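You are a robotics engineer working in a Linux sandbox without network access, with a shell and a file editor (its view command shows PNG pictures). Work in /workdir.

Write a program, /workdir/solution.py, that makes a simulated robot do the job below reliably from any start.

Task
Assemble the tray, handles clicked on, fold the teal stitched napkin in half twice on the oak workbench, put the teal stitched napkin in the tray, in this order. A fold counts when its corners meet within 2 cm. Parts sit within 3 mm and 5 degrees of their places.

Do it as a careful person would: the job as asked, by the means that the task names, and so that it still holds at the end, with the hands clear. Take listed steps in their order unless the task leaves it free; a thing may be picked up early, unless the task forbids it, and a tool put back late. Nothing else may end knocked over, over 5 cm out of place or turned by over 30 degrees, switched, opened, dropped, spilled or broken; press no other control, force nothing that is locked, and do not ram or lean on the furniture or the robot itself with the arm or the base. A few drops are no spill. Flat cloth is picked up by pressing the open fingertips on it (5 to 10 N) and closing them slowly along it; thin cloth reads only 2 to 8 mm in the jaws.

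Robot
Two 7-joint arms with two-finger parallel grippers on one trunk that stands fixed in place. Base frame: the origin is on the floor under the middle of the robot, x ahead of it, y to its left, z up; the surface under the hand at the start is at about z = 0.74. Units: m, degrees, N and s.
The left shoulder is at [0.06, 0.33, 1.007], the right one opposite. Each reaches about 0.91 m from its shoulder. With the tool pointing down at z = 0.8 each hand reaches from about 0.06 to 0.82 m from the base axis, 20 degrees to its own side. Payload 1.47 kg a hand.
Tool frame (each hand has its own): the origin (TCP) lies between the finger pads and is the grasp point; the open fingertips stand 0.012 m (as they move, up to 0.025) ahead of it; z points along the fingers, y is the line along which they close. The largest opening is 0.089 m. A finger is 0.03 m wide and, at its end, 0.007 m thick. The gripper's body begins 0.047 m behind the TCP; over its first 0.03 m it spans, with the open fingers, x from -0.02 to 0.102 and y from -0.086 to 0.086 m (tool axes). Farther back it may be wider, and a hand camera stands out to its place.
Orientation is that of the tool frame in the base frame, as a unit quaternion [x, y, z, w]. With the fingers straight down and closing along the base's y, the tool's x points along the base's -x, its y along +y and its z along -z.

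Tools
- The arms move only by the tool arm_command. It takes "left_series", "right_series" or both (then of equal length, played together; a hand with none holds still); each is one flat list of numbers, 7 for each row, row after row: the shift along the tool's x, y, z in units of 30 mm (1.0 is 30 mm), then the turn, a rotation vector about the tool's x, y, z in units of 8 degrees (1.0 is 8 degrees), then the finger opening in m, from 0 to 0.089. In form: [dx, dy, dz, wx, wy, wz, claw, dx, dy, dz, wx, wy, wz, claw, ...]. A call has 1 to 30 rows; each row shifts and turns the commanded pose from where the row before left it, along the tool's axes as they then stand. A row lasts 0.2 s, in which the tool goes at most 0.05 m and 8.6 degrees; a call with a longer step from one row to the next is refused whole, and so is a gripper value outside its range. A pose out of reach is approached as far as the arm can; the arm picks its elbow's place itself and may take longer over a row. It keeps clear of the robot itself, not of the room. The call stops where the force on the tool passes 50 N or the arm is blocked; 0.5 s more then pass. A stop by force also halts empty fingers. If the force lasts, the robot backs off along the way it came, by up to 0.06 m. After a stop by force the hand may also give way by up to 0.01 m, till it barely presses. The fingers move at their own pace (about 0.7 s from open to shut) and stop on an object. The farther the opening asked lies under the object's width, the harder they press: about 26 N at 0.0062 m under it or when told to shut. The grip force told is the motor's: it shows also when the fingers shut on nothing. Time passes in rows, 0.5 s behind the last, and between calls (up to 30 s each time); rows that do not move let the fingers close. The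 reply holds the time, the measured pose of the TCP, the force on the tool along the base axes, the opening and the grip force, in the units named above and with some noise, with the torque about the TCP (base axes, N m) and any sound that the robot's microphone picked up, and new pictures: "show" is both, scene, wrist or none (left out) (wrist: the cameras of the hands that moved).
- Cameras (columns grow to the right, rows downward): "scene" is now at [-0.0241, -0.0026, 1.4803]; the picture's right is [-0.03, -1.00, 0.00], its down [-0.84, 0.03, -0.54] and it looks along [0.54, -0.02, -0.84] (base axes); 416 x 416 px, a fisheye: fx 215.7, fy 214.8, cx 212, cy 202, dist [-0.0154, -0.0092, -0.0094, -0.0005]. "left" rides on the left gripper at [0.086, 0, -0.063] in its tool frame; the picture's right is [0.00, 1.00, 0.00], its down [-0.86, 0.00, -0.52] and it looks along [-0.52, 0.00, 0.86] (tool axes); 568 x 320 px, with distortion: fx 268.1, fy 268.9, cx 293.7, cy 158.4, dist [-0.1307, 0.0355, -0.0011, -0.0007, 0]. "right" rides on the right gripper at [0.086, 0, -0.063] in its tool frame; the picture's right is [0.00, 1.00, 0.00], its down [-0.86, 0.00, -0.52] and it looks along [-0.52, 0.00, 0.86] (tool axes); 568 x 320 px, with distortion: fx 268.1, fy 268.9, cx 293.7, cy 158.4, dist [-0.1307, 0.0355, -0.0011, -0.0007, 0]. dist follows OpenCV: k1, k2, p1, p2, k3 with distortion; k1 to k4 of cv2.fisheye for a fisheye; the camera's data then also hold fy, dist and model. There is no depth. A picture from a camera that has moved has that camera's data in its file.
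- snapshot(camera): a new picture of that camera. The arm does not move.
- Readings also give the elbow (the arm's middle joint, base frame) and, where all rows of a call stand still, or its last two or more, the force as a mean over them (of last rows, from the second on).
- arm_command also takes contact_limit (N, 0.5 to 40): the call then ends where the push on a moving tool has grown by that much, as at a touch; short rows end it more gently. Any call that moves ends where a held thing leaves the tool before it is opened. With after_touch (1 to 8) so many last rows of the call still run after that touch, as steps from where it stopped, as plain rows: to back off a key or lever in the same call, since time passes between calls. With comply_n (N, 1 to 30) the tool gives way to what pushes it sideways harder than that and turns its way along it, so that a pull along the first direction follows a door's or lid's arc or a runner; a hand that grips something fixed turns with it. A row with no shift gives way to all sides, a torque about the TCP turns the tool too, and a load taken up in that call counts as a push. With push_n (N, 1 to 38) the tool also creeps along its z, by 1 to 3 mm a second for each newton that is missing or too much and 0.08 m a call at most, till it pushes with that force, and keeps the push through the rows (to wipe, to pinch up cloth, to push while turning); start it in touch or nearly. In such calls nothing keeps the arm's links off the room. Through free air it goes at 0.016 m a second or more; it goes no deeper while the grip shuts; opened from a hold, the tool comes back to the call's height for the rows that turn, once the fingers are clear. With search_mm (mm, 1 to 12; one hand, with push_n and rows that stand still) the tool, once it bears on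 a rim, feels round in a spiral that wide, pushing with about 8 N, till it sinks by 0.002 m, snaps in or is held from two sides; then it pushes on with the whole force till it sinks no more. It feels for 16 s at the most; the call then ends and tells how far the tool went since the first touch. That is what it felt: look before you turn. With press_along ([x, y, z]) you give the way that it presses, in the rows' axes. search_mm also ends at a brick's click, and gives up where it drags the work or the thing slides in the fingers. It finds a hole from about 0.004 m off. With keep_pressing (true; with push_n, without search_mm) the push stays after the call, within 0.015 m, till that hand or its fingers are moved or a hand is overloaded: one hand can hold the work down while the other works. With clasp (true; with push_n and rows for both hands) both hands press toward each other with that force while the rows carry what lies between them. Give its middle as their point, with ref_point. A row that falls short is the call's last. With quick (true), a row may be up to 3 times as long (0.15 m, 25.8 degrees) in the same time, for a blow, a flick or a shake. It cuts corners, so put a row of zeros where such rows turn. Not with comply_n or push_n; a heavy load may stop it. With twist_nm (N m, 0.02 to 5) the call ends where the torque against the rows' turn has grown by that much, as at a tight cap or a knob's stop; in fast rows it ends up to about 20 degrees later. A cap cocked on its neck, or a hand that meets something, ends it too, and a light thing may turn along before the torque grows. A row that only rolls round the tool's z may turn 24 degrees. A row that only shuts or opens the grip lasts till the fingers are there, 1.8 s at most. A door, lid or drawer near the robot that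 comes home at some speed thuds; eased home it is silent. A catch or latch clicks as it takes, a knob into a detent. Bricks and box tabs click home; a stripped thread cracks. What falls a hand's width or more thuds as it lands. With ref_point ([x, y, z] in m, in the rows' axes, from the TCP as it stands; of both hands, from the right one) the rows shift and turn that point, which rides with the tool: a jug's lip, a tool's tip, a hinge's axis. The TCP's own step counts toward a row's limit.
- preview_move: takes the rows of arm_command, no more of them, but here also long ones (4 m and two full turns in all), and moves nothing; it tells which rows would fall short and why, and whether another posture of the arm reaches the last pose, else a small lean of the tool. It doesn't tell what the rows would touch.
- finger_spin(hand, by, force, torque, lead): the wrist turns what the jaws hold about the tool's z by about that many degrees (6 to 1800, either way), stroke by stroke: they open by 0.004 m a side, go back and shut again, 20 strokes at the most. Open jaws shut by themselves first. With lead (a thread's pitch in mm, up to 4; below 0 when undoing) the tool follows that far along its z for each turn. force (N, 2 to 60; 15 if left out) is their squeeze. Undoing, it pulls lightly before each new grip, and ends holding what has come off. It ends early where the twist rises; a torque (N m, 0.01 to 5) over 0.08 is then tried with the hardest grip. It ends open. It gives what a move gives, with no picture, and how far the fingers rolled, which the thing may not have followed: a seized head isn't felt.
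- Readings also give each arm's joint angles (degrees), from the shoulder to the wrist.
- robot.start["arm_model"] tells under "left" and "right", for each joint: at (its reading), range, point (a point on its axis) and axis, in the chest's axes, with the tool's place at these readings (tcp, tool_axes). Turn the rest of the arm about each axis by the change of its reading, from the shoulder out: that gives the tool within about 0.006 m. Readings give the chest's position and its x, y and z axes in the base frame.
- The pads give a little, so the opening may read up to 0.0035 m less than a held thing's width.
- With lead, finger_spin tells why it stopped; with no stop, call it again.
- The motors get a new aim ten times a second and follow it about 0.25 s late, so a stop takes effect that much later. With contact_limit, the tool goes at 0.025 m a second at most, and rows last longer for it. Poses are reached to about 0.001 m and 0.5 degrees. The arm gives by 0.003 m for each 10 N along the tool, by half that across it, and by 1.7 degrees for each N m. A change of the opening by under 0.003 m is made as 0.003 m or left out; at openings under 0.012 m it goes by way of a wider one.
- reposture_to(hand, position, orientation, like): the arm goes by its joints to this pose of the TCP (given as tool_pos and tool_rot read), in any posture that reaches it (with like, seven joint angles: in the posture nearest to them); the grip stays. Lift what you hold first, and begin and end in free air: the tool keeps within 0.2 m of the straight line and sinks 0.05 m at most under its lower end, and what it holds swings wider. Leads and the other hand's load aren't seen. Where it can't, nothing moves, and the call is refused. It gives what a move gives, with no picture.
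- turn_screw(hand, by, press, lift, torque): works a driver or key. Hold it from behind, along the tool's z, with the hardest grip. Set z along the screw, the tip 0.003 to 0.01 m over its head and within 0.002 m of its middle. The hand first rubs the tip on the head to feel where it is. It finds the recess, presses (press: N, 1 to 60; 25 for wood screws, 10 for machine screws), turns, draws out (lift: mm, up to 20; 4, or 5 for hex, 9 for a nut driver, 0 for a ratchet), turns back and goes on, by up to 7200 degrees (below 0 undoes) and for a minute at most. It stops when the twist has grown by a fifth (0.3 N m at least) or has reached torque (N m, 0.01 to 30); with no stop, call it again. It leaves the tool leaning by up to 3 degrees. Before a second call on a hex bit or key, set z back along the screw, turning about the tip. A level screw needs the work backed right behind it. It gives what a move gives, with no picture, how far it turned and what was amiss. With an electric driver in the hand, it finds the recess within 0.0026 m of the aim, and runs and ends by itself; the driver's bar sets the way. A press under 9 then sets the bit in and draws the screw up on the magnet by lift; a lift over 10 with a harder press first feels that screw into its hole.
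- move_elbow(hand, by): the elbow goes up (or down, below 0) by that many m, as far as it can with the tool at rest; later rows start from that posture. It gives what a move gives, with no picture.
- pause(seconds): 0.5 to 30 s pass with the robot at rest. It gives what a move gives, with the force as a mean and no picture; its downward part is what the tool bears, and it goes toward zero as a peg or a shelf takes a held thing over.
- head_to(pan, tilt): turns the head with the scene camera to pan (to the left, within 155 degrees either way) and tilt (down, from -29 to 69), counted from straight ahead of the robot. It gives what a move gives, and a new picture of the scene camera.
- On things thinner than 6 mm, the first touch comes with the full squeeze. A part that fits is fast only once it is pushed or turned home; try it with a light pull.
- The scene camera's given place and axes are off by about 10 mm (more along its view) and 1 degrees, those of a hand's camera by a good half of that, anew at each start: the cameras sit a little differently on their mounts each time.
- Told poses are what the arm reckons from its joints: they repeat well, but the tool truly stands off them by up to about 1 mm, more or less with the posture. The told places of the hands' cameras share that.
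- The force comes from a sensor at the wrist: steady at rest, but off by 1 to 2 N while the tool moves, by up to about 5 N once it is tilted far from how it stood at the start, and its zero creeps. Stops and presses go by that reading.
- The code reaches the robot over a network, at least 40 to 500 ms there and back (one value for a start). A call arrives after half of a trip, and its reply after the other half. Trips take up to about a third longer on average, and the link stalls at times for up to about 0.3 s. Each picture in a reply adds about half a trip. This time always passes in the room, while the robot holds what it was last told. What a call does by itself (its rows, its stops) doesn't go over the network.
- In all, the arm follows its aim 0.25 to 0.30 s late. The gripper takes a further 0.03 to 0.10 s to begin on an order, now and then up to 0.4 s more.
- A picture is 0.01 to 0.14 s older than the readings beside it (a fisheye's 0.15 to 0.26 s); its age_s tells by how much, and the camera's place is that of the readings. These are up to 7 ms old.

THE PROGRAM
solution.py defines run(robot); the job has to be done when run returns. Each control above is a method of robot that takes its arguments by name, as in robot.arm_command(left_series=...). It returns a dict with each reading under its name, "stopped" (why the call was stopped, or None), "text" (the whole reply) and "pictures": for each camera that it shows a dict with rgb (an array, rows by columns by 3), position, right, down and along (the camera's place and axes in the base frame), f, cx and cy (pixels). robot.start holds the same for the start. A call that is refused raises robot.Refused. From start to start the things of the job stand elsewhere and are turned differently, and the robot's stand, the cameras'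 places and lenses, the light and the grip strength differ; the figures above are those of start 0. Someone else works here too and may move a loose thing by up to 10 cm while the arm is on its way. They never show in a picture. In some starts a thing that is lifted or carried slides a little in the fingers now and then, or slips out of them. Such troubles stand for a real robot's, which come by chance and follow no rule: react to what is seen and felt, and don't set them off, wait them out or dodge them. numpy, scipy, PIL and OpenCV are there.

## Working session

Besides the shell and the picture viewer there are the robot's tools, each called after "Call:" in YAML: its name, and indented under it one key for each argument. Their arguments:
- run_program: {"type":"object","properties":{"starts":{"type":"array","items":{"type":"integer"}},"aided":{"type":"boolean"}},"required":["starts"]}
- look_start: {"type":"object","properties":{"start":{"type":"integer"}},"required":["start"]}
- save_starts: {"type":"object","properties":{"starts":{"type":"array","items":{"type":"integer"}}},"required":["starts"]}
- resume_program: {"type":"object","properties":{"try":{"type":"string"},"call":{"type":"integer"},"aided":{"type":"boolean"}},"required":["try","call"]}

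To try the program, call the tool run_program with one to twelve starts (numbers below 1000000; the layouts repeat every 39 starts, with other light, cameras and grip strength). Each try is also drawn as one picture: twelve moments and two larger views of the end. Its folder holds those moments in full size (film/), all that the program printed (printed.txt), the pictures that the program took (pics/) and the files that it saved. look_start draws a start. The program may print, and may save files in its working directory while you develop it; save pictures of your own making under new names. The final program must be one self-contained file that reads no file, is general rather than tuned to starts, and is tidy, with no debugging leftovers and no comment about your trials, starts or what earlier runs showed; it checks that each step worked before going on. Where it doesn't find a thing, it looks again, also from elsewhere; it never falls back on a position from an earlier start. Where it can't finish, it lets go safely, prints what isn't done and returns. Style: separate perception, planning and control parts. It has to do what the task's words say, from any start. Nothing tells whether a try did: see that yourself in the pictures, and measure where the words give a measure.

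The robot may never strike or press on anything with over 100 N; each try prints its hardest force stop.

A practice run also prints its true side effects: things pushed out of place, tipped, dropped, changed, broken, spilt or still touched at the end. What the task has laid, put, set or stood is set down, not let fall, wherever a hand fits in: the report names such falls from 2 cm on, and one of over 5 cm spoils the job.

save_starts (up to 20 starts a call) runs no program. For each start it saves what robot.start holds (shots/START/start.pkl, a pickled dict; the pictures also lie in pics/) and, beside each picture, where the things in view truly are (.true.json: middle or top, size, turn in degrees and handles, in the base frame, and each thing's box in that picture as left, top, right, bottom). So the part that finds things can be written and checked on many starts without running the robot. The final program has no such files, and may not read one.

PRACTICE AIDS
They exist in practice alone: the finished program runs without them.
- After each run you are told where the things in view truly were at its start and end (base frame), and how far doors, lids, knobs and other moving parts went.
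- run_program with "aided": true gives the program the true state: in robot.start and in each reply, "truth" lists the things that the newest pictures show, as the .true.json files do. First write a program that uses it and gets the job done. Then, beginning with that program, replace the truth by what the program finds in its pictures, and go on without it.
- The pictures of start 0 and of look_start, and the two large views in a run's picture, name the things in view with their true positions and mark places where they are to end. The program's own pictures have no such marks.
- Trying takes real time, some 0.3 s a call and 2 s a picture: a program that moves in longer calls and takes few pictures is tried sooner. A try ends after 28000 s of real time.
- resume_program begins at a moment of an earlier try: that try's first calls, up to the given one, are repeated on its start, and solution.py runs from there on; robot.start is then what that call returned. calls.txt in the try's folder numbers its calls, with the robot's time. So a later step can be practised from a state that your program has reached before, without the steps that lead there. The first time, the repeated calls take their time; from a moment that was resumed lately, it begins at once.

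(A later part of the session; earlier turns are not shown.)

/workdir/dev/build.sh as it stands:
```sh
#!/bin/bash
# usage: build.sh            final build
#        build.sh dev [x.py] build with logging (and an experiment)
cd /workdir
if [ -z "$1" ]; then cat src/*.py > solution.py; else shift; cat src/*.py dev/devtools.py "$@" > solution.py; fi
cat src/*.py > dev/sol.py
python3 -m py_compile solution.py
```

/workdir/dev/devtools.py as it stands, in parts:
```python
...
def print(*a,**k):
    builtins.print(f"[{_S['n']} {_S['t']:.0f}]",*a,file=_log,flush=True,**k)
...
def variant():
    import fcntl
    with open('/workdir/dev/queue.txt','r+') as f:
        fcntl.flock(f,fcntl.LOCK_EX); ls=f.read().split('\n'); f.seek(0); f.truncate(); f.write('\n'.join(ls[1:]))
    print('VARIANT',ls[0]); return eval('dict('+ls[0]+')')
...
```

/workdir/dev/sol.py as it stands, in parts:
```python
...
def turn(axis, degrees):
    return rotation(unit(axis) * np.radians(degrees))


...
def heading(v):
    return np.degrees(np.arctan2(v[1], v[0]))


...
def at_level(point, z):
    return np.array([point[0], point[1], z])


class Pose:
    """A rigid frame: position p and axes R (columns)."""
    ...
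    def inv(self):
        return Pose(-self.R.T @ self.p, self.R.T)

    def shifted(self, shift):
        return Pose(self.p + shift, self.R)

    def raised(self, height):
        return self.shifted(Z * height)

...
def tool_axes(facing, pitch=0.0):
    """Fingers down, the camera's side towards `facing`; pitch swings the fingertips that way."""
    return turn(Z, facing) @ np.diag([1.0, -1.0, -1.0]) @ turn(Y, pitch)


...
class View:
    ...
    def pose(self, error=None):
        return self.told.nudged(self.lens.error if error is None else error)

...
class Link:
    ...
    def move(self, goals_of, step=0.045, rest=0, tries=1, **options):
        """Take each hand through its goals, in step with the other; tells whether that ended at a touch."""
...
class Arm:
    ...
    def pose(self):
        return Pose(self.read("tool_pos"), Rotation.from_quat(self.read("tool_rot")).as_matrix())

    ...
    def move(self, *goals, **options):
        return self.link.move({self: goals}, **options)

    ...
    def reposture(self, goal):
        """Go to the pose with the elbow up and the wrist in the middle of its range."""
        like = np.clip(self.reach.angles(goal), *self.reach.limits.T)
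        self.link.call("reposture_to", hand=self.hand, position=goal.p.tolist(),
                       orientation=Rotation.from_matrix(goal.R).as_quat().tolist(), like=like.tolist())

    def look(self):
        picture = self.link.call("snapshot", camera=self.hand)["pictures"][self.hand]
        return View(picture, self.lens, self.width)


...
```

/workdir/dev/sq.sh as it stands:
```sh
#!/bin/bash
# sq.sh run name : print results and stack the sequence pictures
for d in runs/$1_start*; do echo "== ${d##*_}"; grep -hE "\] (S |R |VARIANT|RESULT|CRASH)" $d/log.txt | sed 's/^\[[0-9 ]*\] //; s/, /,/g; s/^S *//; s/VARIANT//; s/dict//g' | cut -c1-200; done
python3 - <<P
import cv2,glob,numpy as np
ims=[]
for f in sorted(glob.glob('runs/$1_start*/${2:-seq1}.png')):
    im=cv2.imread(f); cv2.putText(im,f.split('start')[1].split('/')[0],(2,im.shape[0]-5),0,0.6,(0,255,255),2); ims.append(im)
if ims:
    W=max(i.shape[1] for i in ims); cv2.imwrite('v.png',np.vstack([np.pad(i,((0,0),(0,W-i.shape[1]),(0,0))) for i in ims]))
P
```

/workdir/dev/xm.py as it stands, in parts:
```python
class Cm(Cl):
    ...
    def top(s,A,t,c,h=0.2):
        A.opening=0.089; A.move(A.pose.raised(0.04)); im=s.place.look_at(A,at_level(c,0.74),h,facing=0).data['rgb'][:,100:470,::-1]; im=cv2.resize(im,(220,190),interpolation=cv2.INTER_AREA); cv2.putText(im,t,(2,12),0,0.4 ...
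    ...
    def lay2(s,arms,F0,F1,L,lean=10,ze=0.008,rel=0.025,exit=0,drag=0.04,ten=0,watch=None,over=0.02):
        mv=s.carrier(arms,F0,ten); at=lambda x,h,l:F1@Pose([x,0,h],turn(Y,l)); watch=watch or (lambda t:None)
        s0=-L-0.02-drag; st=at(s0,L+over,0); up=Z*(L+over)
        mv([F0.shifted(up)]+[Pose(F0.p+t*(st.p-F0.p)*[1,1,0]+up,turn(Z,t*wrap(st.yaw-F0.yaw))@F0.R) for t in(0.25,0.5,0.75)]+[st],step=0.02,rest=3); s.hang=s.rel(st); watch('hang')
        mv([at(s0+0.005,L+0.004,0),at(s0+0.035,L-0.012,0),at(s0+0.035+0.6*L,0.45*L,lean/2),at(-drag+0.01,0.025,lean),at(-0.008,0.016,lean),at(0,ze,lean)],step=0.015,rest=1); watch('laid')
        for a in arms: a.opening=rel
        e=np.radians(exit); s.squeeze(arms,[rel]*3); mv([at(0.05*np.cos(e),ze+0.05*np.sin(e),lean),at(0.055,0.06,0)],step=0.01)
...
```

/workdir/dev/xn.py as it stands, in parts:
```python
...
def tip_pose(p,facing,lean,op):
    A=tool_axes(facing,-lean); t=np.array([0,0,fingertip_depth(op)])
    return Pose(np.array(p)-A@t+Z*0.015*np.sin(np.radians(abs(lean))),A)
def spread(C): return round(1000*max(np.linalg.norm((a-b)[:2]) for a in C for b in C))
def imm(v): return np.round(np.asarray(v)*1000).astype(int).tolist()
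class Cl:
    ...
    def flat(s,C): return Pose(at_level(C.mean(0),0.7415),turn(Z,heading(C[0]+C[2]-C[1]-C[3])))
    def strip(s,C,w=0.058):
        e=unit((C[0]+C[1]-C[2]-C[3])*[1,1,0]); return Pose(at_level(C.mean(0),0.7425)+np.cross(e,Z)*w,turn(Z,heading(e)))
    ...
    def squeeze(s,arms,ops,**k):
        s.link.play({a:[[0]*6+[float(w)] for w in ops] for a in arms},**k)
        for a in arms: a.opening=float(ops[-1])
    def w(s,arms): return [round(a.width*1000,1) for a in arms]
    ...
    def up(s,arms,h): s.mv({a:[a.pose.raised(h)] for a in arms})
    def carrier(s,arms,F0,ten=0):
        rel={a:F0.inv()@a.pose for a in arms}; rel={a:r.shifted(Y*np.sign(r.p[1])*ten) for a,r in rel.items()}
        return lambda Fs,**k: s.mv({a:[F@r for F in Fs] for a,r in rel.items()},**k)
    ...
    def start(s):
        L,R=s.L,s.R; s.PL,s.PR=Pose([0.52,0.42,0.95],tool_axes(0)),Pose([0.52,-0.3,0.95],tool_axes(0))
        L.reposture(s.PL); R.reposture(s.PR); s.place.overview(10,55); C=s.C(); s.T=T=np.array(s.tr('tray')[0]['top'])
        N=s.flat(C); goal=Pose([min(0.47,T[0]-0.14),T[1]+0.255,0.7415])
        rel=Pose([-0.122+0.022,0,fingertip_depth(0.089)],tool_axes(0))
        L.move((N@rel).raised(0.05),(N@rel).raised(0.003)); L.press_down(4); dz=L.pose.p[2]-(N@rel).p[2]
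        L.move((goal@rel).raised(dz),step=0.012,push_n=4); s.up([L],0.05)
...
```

View /workdir/v.png

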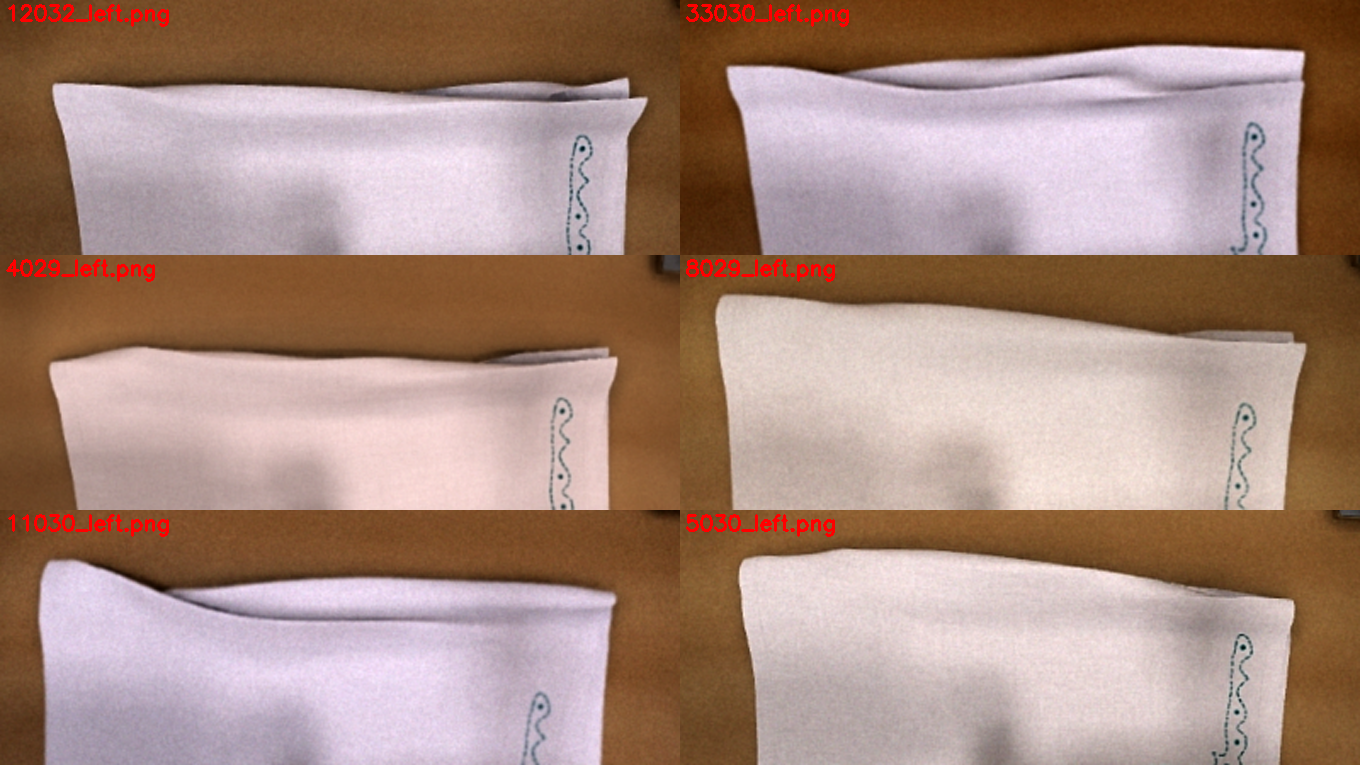

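```bash
cd /workdir; cat > dev/x_p3.py <<'E'
def experiment(robot):
    K=Cm(robot); L,R=K.L,K.R; K.start(); v=dict(op=0.06,b=0.018,push=8,lean=10,ten=0.0015); v.update(variant()); op,b,push=v['op'],v['b'],v['push']
    ims={L:[],R:[]}
    def shot(t):
        for A in(L,R):
            im=A.look().data['rgb'][135:265,225:365,::-1].copy(); im=(255*(im/255)**0.7).astype(np.uint8); cv2.putText(im,f'{t} {A.width*1000:.1f}',(2,12),0,0.4,(0,0,255),1); ims[A].append(im)
    C=K.C(); N=K.flat(C); e=N.R[:,1]; L.opening=R.opening=op
    G={A:tip_pose(at_level((C[i]+C[j])/2-q*e*b,0.7415),heading(q*e),0,op) for A,i,j,q in((L,0,1,1),(R,2,3,-1))}
    K.mv({a:[g.raised(0.04),g.raised(0.004)] for a,g in G.items()}); K.squeeze(G,[op]*5,push_n=push); w=op
    for nxt in(0.045,0.028,0.013,0):
        K.squeeze(G,list(np.arange(w-0.003,max(nxt,0.012)-1e-4,-0.003))+[nxt]*2,push_n=push); w=nxt; shot('')
    mv=K.carrier([L,R],N,v['ten']); F1=Pose([K.T[0]-0.17,K.T[1]+0.255,0.7415]); at=lambda x,h,l:F1@Pose([x,0,h],turn(Y,l)); Ln=0.128-op*0.4; s0=-Ln-0.06; lean=v['lean']
    mv([N.raised(0.03)],step=0.02,rest=1); shot('up30')
    mv([N.raised(Ln+0.02),at(s0,Ln+0.02,0)],step=0.02,rest=3); shot('hang')
    mv([at(s0+0.005,Ln+0.004,0),at(s0+0.035,Ln-0.012,0),at(s0+0.035+0.6*Ln,0.45*Ln,lean/2)],step=0.015,rest=1); shot('mid')
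    mv([at(-0.03,0.025,lean),at(-0.008,0.016,lean),at(0,0.008,lean)],step=0.015,rest=1); shot('laid')
    K.squeeze(G,[0.025]*3); shot('open'); mv([at(0.012,0.04,lean)],step=0.01,rest=1); shot('out')
    C=K.C(); print('RESULT1',[imm(C[i]-C[j])[:2] for i,j in((0,1),(2,3))],K.topz)
    cv2.imwrite('seq1.png',np.vstack([np.hstack(ims[A]) for A in(L,R)]))
E
printf 'push=8\npush=8\npush=8\npush=3\npush=3\nop=0.07\n' > dev/queue.txt; dev/build.sh dev dev/xn.py dev/xm.py dev/x_p3.py
```

```text
(no output)
```

Call:
run_program:
  starts: [11,12,33,4,8,5]
  aided: true

```text
start 11: the program ran to its end; ended at 76 s after 41 calls; force stops 0; side effects: none; picture: runs/043_start11/film.png
truly, at the start (base frame, m): notched tray side middle [0.638, -0.12, 0.767], turned 0.0 degrees; plain tray side middle [0.638, -0.166, 0.763], turned 0.0 degrees; notched tray side middle [0.638, -0.212, 0.767], turned 0.0 degrees; plain tray side middle [0.638, -0.258, 0.763], turned 0.0 degrees; brass handle middle [0.76, -0.385, 0.744], turned 28.0 degrees; brass handle middle [0.546, -0.341, 0.75], turned -95.0 degrees; teal stitched napkin middle [0.658, 0.313, 0.741], its own corners [[0.801, 0.205, 0.741], [0.768, 0.447, 0.742], [0.523, 0.416, 0.741], [0.556, 0.175, 0.743]], 100% lying open; oak workbench top [0.648, -0.29, 0.74], turned -90.0 degrees; tray top [0.638, 0.025, 0.754], turned -90.0 degrees; napkin tray middle [0.638, 0.025, 0.75], turned -90.0 degrees
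truly, at the end (base frame, m): notched tray side middle [0.638, -0.12, 0.767], turned 0.0 degrees; plain tray side middle [0.638, -0.166, 0.763], turned 0.0 degrees; notched tray side middle [0.638, -0.212, 0.767], turned 0.0 degrees; plain tray side middle [0.638, -0.258, 0.763], turned 0.0 degrees; teal stitched napkin middle [0.434, 0.28, 0.741], its own corners [[0.38, 0.153, 0.741], [0.374, 0.398, 0.741], [0.371, 0.398, 0.741], [0.375, 0.155, 0.744]], 53% lying open; tray top [0.638, 0.025, 0.754], turned -90.0 degrees; napkin tray middle [0.638, 0.025, 0.75], turned -90.0 degrees; tray parts board middle [0.638, -0.11, 0.751], turned -90.0 degrees

start 12: the program ran to its end; ended at 64 s after 41 calls; force stops 0; side effects: none; picture: runs/043_start12/film.png
truly, at the start (base frame, m): notched tray side middle [0.688, -0.27, 0.767], turned 0.0 degrees; plain tray side middle [0.688, -0.316, 0.763], turned 0.0 degrees; notched tray side middle [0.688, -0.362, 0.767], turned 0.0 degrees; plain tray side middle [0.688, -0.408, 0.763], turned 0.0 degrees; brass handle middle [0.745, -0.5, 0.75], turned -105.0 degrees; brass handle middle [0.567, -0.49, 0.748], turned 24.0 degrees; teal stitched napkin middle [0.642, 0.208, 0.741], its own corners [[0.715, 0.045, 0.741], [0.803, 0.273, 0.742], [0.574, 0.364, 0.741], [0.486, 0.137, 0.743]], 100% lying open; oak workbench top [0.698, -0.44, 0.74], turned -90.0 degrees; tray top [0.688, -0.125, 0.754], turned -90.0 degrees
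truly, at the end (base frame, m): notched tray side middle [0.688, -0.27, 0.767], turned 0.0 degrees; plain tray side middle [0.688, -0.316, 0.763], turned 0.0 degrees; notched tray side middle [0.688, -0.362, 0.767], turned 0.0 degrees; plain tray side middle [0.688, -0.408, 0.763], turned 0.0 degrees; teal stitched napkin middle [0.49, 0.133, 0.741], its own corners [[0.438, 0.003, 0.741], [0.428, 0.247, 0.741], [0.431, 0.256, 0.742], [0.427, 0.012, 0.743]], 54% lying open; tray top [0.688, -0.125, 0.754], turned -90.0 degrees; napkin tray middle [0.688, -0.125, 0.75], turned -90.0 degrees; tray parts board middle [0.688, -0.26, 0.751], turned -90.0 degrees

start 33: the program ran to its end; ended at 56 s after 41 calls; force stops 0; side effects: none; picture: runs/043_start33/film.png
truly, at the start (base frame, m): notched tray side middle [0.638, -0.17, 0.767], turned 0.0 degrees; plain tray side middle [0.638, -0.216, 0.763], turned 0.0 degrees; notched tray side middle [0.638, -0.262, 0.767], turned 0.0 degrees; plain tray side middle [0.638, -0.308, 0.763], turned 0.0 degrees; brass handle middle [0.688, -0.238, 0.764], turned -4.0 degrees; brass handle middle [0.568, -0.393, 0.75], turned -41.0 degrees; teal stitched napkin middle [0.648, 0.294, 0.741], its own corners [[0.814, 0.229, 0.741], [0.718, 0.453, 0.742], [0.49, 0.358, 0.741], [0.586, 0.134, 0.743]], 100% lying open; oak workbench top [0.648, -0.34, 0.74], turned -90.0 degrees; tray top [0.638, -0.025, 0.754], turned -90.0 degrees; tray parts board middle [0.638, -0.16, 0.751], turned -90.0 degrees; napkin tray middle [0.638, -0.025, 0.75], turned -90.0 degrees
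truly, at the end (base frame, m): notched tray side middle [0.638, -0.17, 0.767], turned 0.0 degrees; plain tray side middle [0.638, -0.216, 0.763], turned 0.0 degrees; notched tray side middle [0.638, -0.262, 0.767], turned 0.0 degrees; plain tray side middle [0.638, -0.308, 0.763], turned 0.0 degrees; teal stitched napkin middle [0.431, 0.235, 0.742], its own corners [[0.373, 0.11, 0.741], [0.376, 0.355, 0.741], [0.375, 0.358, 0.742], [0.367, 0.115, 0.745]], 52% lying open; tray top [0.638, -0.025, 0.754], turned -90.0 degrees; napkin tray middle [0.638, -0.025, 0.75], turned -90.0 degrees; tray parts board middle [0.638, -0.16, 0.751], turned -90.0 degrees

start 4: the program ran to its end; ended at 53 s after 41 calls; force stops 0; side effects: none; picture: runs/043_start4/film.png
truly, at the start (base frame, m): notched tray side middle [0.588, -0.17, 0.767], turned 0.0 degrees; plain tray side middle [0.588, -0.216, 0.763], turned 0.0 degrees; notched tray side middle [0.588, -0.262, 0.767], turned 0.0 degrees; plain tray side middle [0.588, -0.308, 0.763], turned 0.0 degrees; brass handle middle [0.62, -0.43, 0.747], turned 50.0 degrees; brass handle middle [0.529, -0.4, 0.75], turned -177.0 degrees; teal stitched napkin middle [0.567, 0.287, 0.741], its own corners [[0.732, 0.219, 0.741], [0.64, 0.445, 0.742], [0.41, 0.354, 0.741], [0.503, 0.128, 0.743]], 100% lying open; oak workbench top [0.598, -0.34, 0.74], turned -90.0 degrees; tray top [0.588, -0.025, 0.754], turned -90.0 degrees; tray parts board middle [0.588, -0.16, 0.751], turned -90.0 degrees; napkin tray middle [0.588, -0.025, 0.75], turned -90.0 degrees
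truly, at the end (base frame, m): notched tray side middle [0.588, -0.17, 0.767], turned 0.0 degrees; plain tray side middle [0.588, -0.216, 0.763], turned 0.0 degrees; notched tray side middle [0.588, -0.262, 0.767], turned 0.0 degrees; plain tray side middle [0.588, -0.308, 0.763], turned 0.0 degrees; teal stitched napkin middle [0.385, 0.236, 0.742], its own corners [[0.332, 0.11, 0.741], [0.331, 0.355, 0.741], [0.325, 0.358, 0.741], [0.32, 0.114, 0.743]], 52% lying open; tray top [0.588, -0.025, 0.754], turned -90.0 degrees; napkin tray middle [0.588, -0.025, 0.75], turned -90.0 degrees; tray parts board middle [0.588, -0.16, 0.751], turned -90.0 degrees

start 8: the program ran to its end; ended at 64 s after 41 calls; force stops 0; side effects: none; picture: runs/043_start8/film.png
truly, at the start (base frame, m): notched tray side middle [0.688, -0.22, 0.767], turned 0.0 degrees; plain tray side middle [0.688, -0.266, 0.763], turned 0.0 degrees; notched tray side middle [0.688, -0.312, 0.767], turned 0.0 degrees; plain tray side middle [0.688, -0.358, 0.763], turned 0.0 degrees; brass handle middle [0.747, -0.39, 0.75], turned 167.0 degrees; brass handle middle [0.593, -0.392, 0.75], turned -5.0 degrees; teal stitched napkin middle [0.663, 0.224, 0.741], its own corners [[0.819, 0.137, 0.741], [0.754, 0.372, 0.742], [0.515, 0.309, 0.741], [0.581, 0.074, 0.743]], 100% lying open; oak workbench top [0.698, -0.39, 0.74], turned -90.0 degrees; tray top [0.688, -0.075, 0.754], turned -90.0 degrees
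truly, at the end (base frame, m): notched tray side middle [0.688, -0.22, 0.767], turned 0.0 degrees; plain tray side middle [0.688, -0.266, 0.763], turned 0.0 degrees; notched tray side middle [0.688, -0.312, 0.767], turned 0.0 degrees; teal stitched napkin middle [0.484, 0.18, 0.742], its own corners [[0.429, 0.055, 0.741], [0.426, 0.3, 0.741], [0.421, 0.298, 0.741], [0.428, 0.054, 0.744]], 50% lying open; tray top [0.688, -0.075, 0.754], turned -90.0 degrees; napkin tray middle [0.688, -0.075, 0.75], turned -90.0 degrees; tray parts board middle [0.688, -0.21, 0.751], turned -90.0 degrees

start 5: the program ran to its end; ended at 58 s after 41 calls; force stops 0; side effects: none; picture: runs/043_start5/film.png
truly, at the start (base frame, m): notched tray side middle [0.588, -0.17, 0.767], turned 0.0 degrees; plain tray side middle [0.588, -0.216, 0.763], turned 0.0 degrees; notched tray side middle [0.588, -0.262, 0.767], turned 0.0 degrees; plain tray side middle [0.588, -0.308, 0.763], turned 0.0 degrees; brass handle middle [0.693, -0.371, 0.75], turned 72.0 degrees; brass handle middle [0.604, -0.414, 0.749], turned 12.0 degrees; teal stitched napkin middle [0.557, 0.253, 0.741], its own corners [[0.713, 0.165, 0.741], [0.649, 0.401, 0.742], [0.41, 0.338, 0.741], [0.474, 0.103, 0.743]], 100% lying open; oak workbench top [0.598, -0.34, 0.74], turned -90.0 degrees; tray top [0.588, -0.025, 0.754], turned -90.0 degrees; tray parts board middle [0.588, -0.16, 0.751], turned -90.0 degrees; napkin tray middle [0.588, -0.025, 0.75], turned -90.0 degrees
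truly, at the end (base frame, m): notched tray side middle [0.588, -0.17, 0.767], turned 0.0 degrees; plain tray side middle [0.588, -0.216, 0.763], turned 0.0 degrees; notched tray side middle [0.588, -0.262, 0.767], turned 0.0 degrees; plain tray side middle [0.588, -0.308, 0.763], turned 0.0 degrees; teal stitched napkin middle [0.386, 0.233, 0.743], its own corners [[0.327, 0.112, 0.741], [0.34, 0.356, 0.741], [0.322, 0.351, 0.741], [0.327, 0.107, 0.744]], 49% lying open; tray top [0.588, -0.025, 0.754], turned -90.0 degrees; napkin tray middle [0.588, -0.025, 0.75], turned -90.0 degrees; tray parts board middle [0.588, -0.16, 0.751], turned -90.0 degrees
```

```bash
cd /workdir; dev/sq.sh 043 seq1
```

```text
== start11
 push=3
RESULT1 [[3,0],[5,-2]] 13
== start12
 op=0.07
RESULT1 [[-3,-9],[11,-9]] 11
== start33
 push=8
RESULT1 [[1,-3],[6,-5]] 18
== start4
 push=8
RESULT1 [[6,-3],[12,-4]] 16
== start5
 push=8
RESULT1 [[18,5],[0,5]] 26
== start8
 push=3
RESULT1 [[5,2],[1,1]] 20
```

View /workdir/v.png

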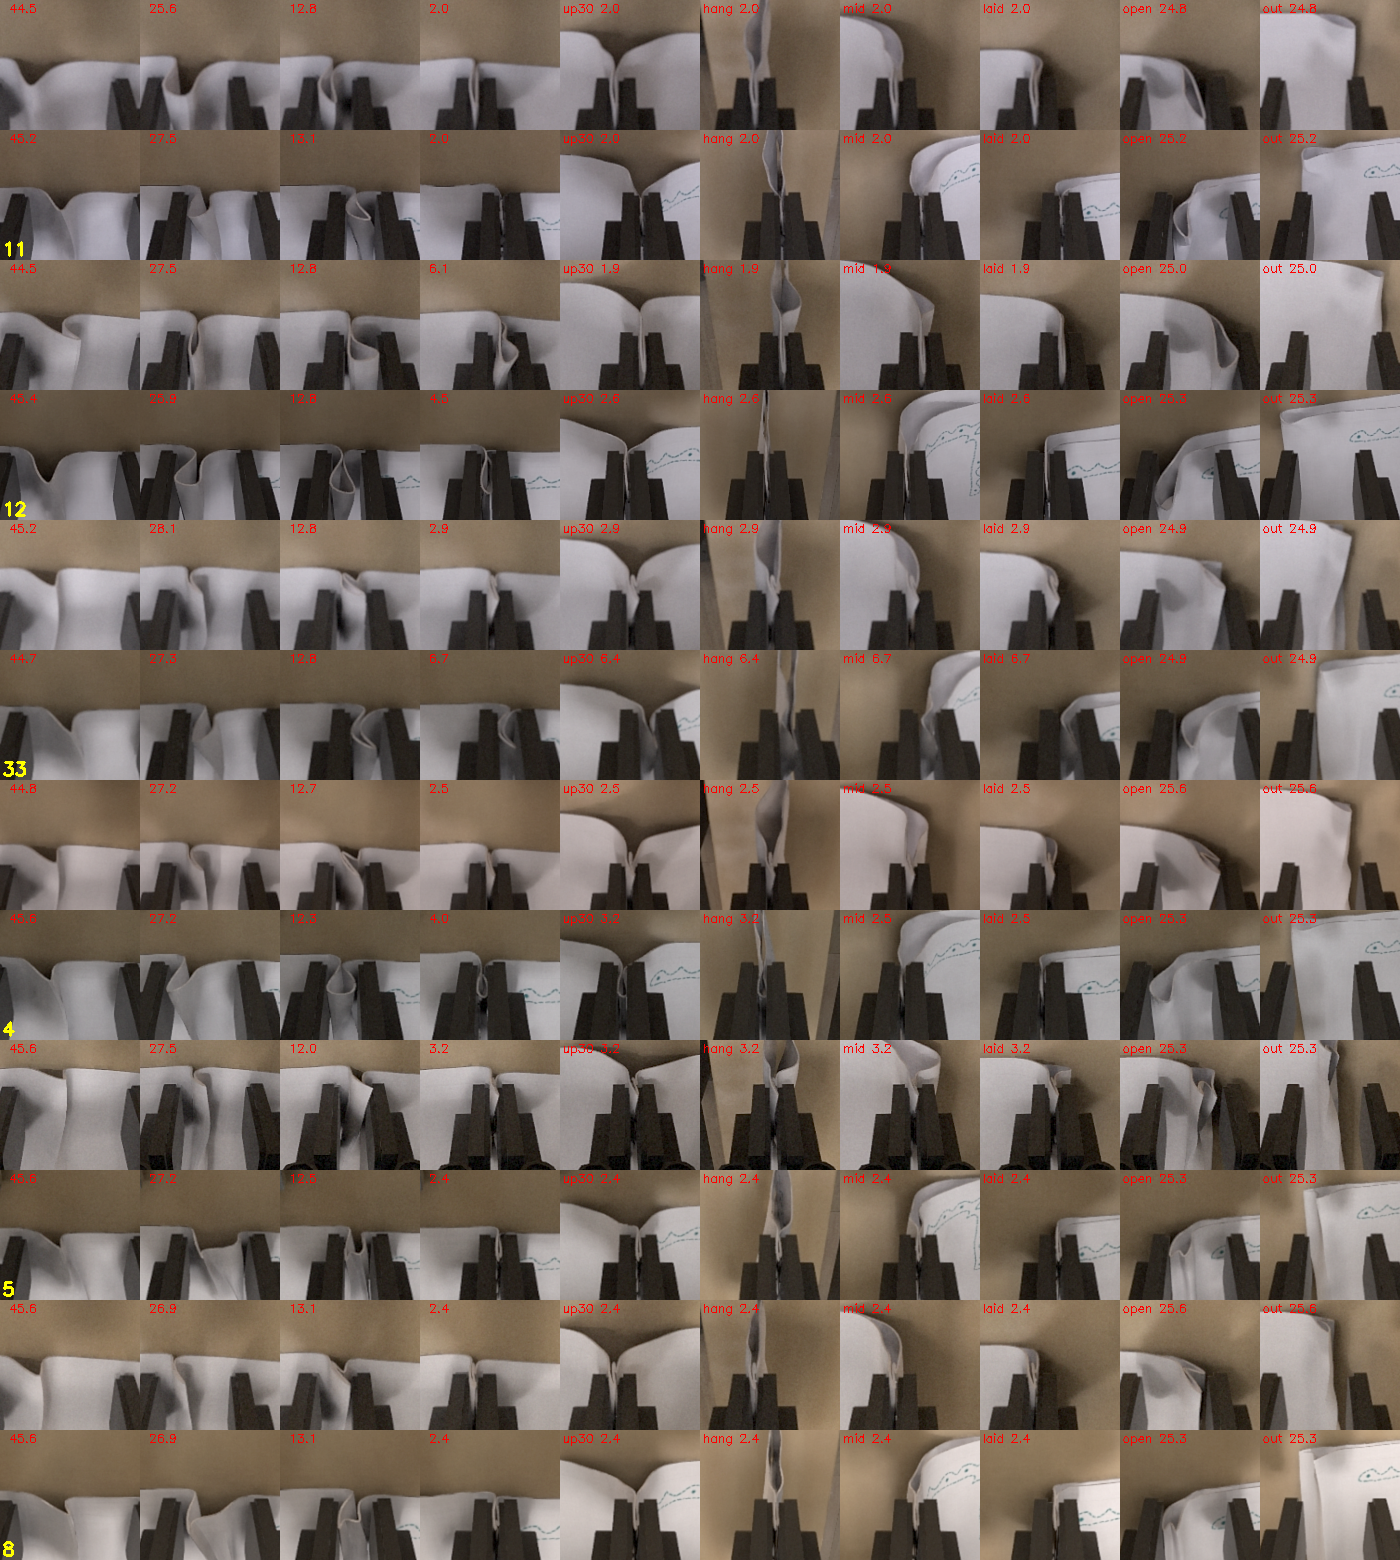

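```bash
cd /workdir; cat > dev/x_p4.py <<'E'
class Cn(Cm):
    def pinch(s,G,op,push=8,speed=0.003,first=0,hi=0.04):
        for a in G: a.opening=first or op
        s.mv({a:[g.raised(hi),g.raised(0.004)] for a,g in G.items()})
        if first:
            s.squeeze(G,[first]*5,push_n=push); s.squeeze(G,list(np.arange(first-speed,0.0125,-speed))+[0.013]*2,push_n=push); s.up(G,0.012)
            op-=first-0.013; s.squeeze(G,[op]*2); s.up(G,-0.008)
        s.squeeze(G,[op]*5,push_n=push)
        s.squeeze(G,list(np.arange(op-speed,0.011,-speed))+[0,0,0],push_n=push)
    def fold1(s,op=0.06,b=0.018,push=8,speed=0.003,first=0,ten=0.0015,**k):
        L,R=s.L,s.R; s.ims=[]
        C=s.C(); N=s.flat(C); e=N.R[:,1]
        s.pinch({A:tip_pose(at_level((C[i]+C[j])/2-q*e*b,0.7415),heading(q*e),0,op) for A,i,j,q in((L,0,1,1),(R,2,3,-1))},op,push,speed,first)
        d=N.inv()(s.C())-N.inv()(C); w=s.w([L,R]); s.shot(L,'pinch')
        F1=Pose([s.T[0]-0.17,0.09,0.7415])
        s.lay2([L,R],N,F1,0.128-op*0.4,ten=ten,**k)
        C=s.C(); print('RESULT1',[imm(C[i]-C[j])[:2] for i,j in((0,1),(2,3))],s.topz,'w',w,'in',imm(d[:,0]),'hang',[h[2] for h in s.hang])
    def fold2(s,op=0.05,push=8,speed=0.003,first=0,a=0.012,c=0.1,tilt=6,ten=0.001,**k):
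        L,R=s.L,s.R
        C=s.C(); F=s.strip(C,0); R.move(R.pose.raised(0.03),Pose([0.4,-0.25,0.95],tool_axes(0)))
        s.top(L,'one',F([0,-0.06,0]))
        G={L:tip_pose(F([0,-c,0]),heading(-F.R[:,1]),tilt,op),R:tip_pose(F([0,-a,0]),heading(F.R[:,1]),tilt,op)}
        L.reposture(G[L].raised(0.1).shifted(Y*0.06+X*0.04)); R.reposture(G[R].raised(0.1).shifted(-Y*0.1)); F=F@Pose([0,-(a+c)/2,0])
        s.pinch(G,op,push,speed,first); w=s.w([L,R]); s.shot(L,'pinch2'); s.shot(R,''); s.F2=F1=F@Pose([0.06,0,0])
        s.lay2([L,R],F,F1,0.124-op*0.4,ten=ten,**k); C=s.C(); l=F1.inv()(C)
        R.move(R.pose.shifted(-Y*0.15+Z*0.03)); R.reposture(Pose([0.4,-0.25,0.95],tool_axes(0))); s.top(L,'two',s.t['centre'])
        print('RESULT2',spread(C),imm(l.mean(0)[:2]),imm((l-l.mean(0))[:,:2]),s.topz,'w',w,'hang',[h[2] for h in s.hang])
def experiment(robot):
    K=Cn(robot); v=variant(); K.start(); K.fold1(**v['a']); K.fold2(**v['b']); cv2.imwrite('seq1.png',np.hstack(K.ims))
E
python3 - <<'E'
L=[]
for i,(a,b) in enumerate([("op=0.022","op=0.05"),("op=0.022","op=0.06"),("op=0.026","op=0.04"),("op=0.026","op=0.05"),("op=0.03","op=0.06"),("op=0.03","op=0.04"),("op=0.034","op=0.05"),("op=0.034","op=0.06"),("op=0.06,first=0.03","op=0.06,first=0.03"),("op=0.06,first=0.03","op=0.06,first=0.03"),("op=0.05,first=0.026","op=0.06,first=0.03"),("op=0.07,first=0.034","op=0.07,first=0.034")]):
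    L.append(f"a=dict({a}),b=dict({b})")
open('/workdir/dev/queue.txt','w').write('\n'.join(L)+'\n')
E
dev/build.sh dev dev/xn.py dev/xm.py dev/x_p4.py
```

```text
(no output)
```

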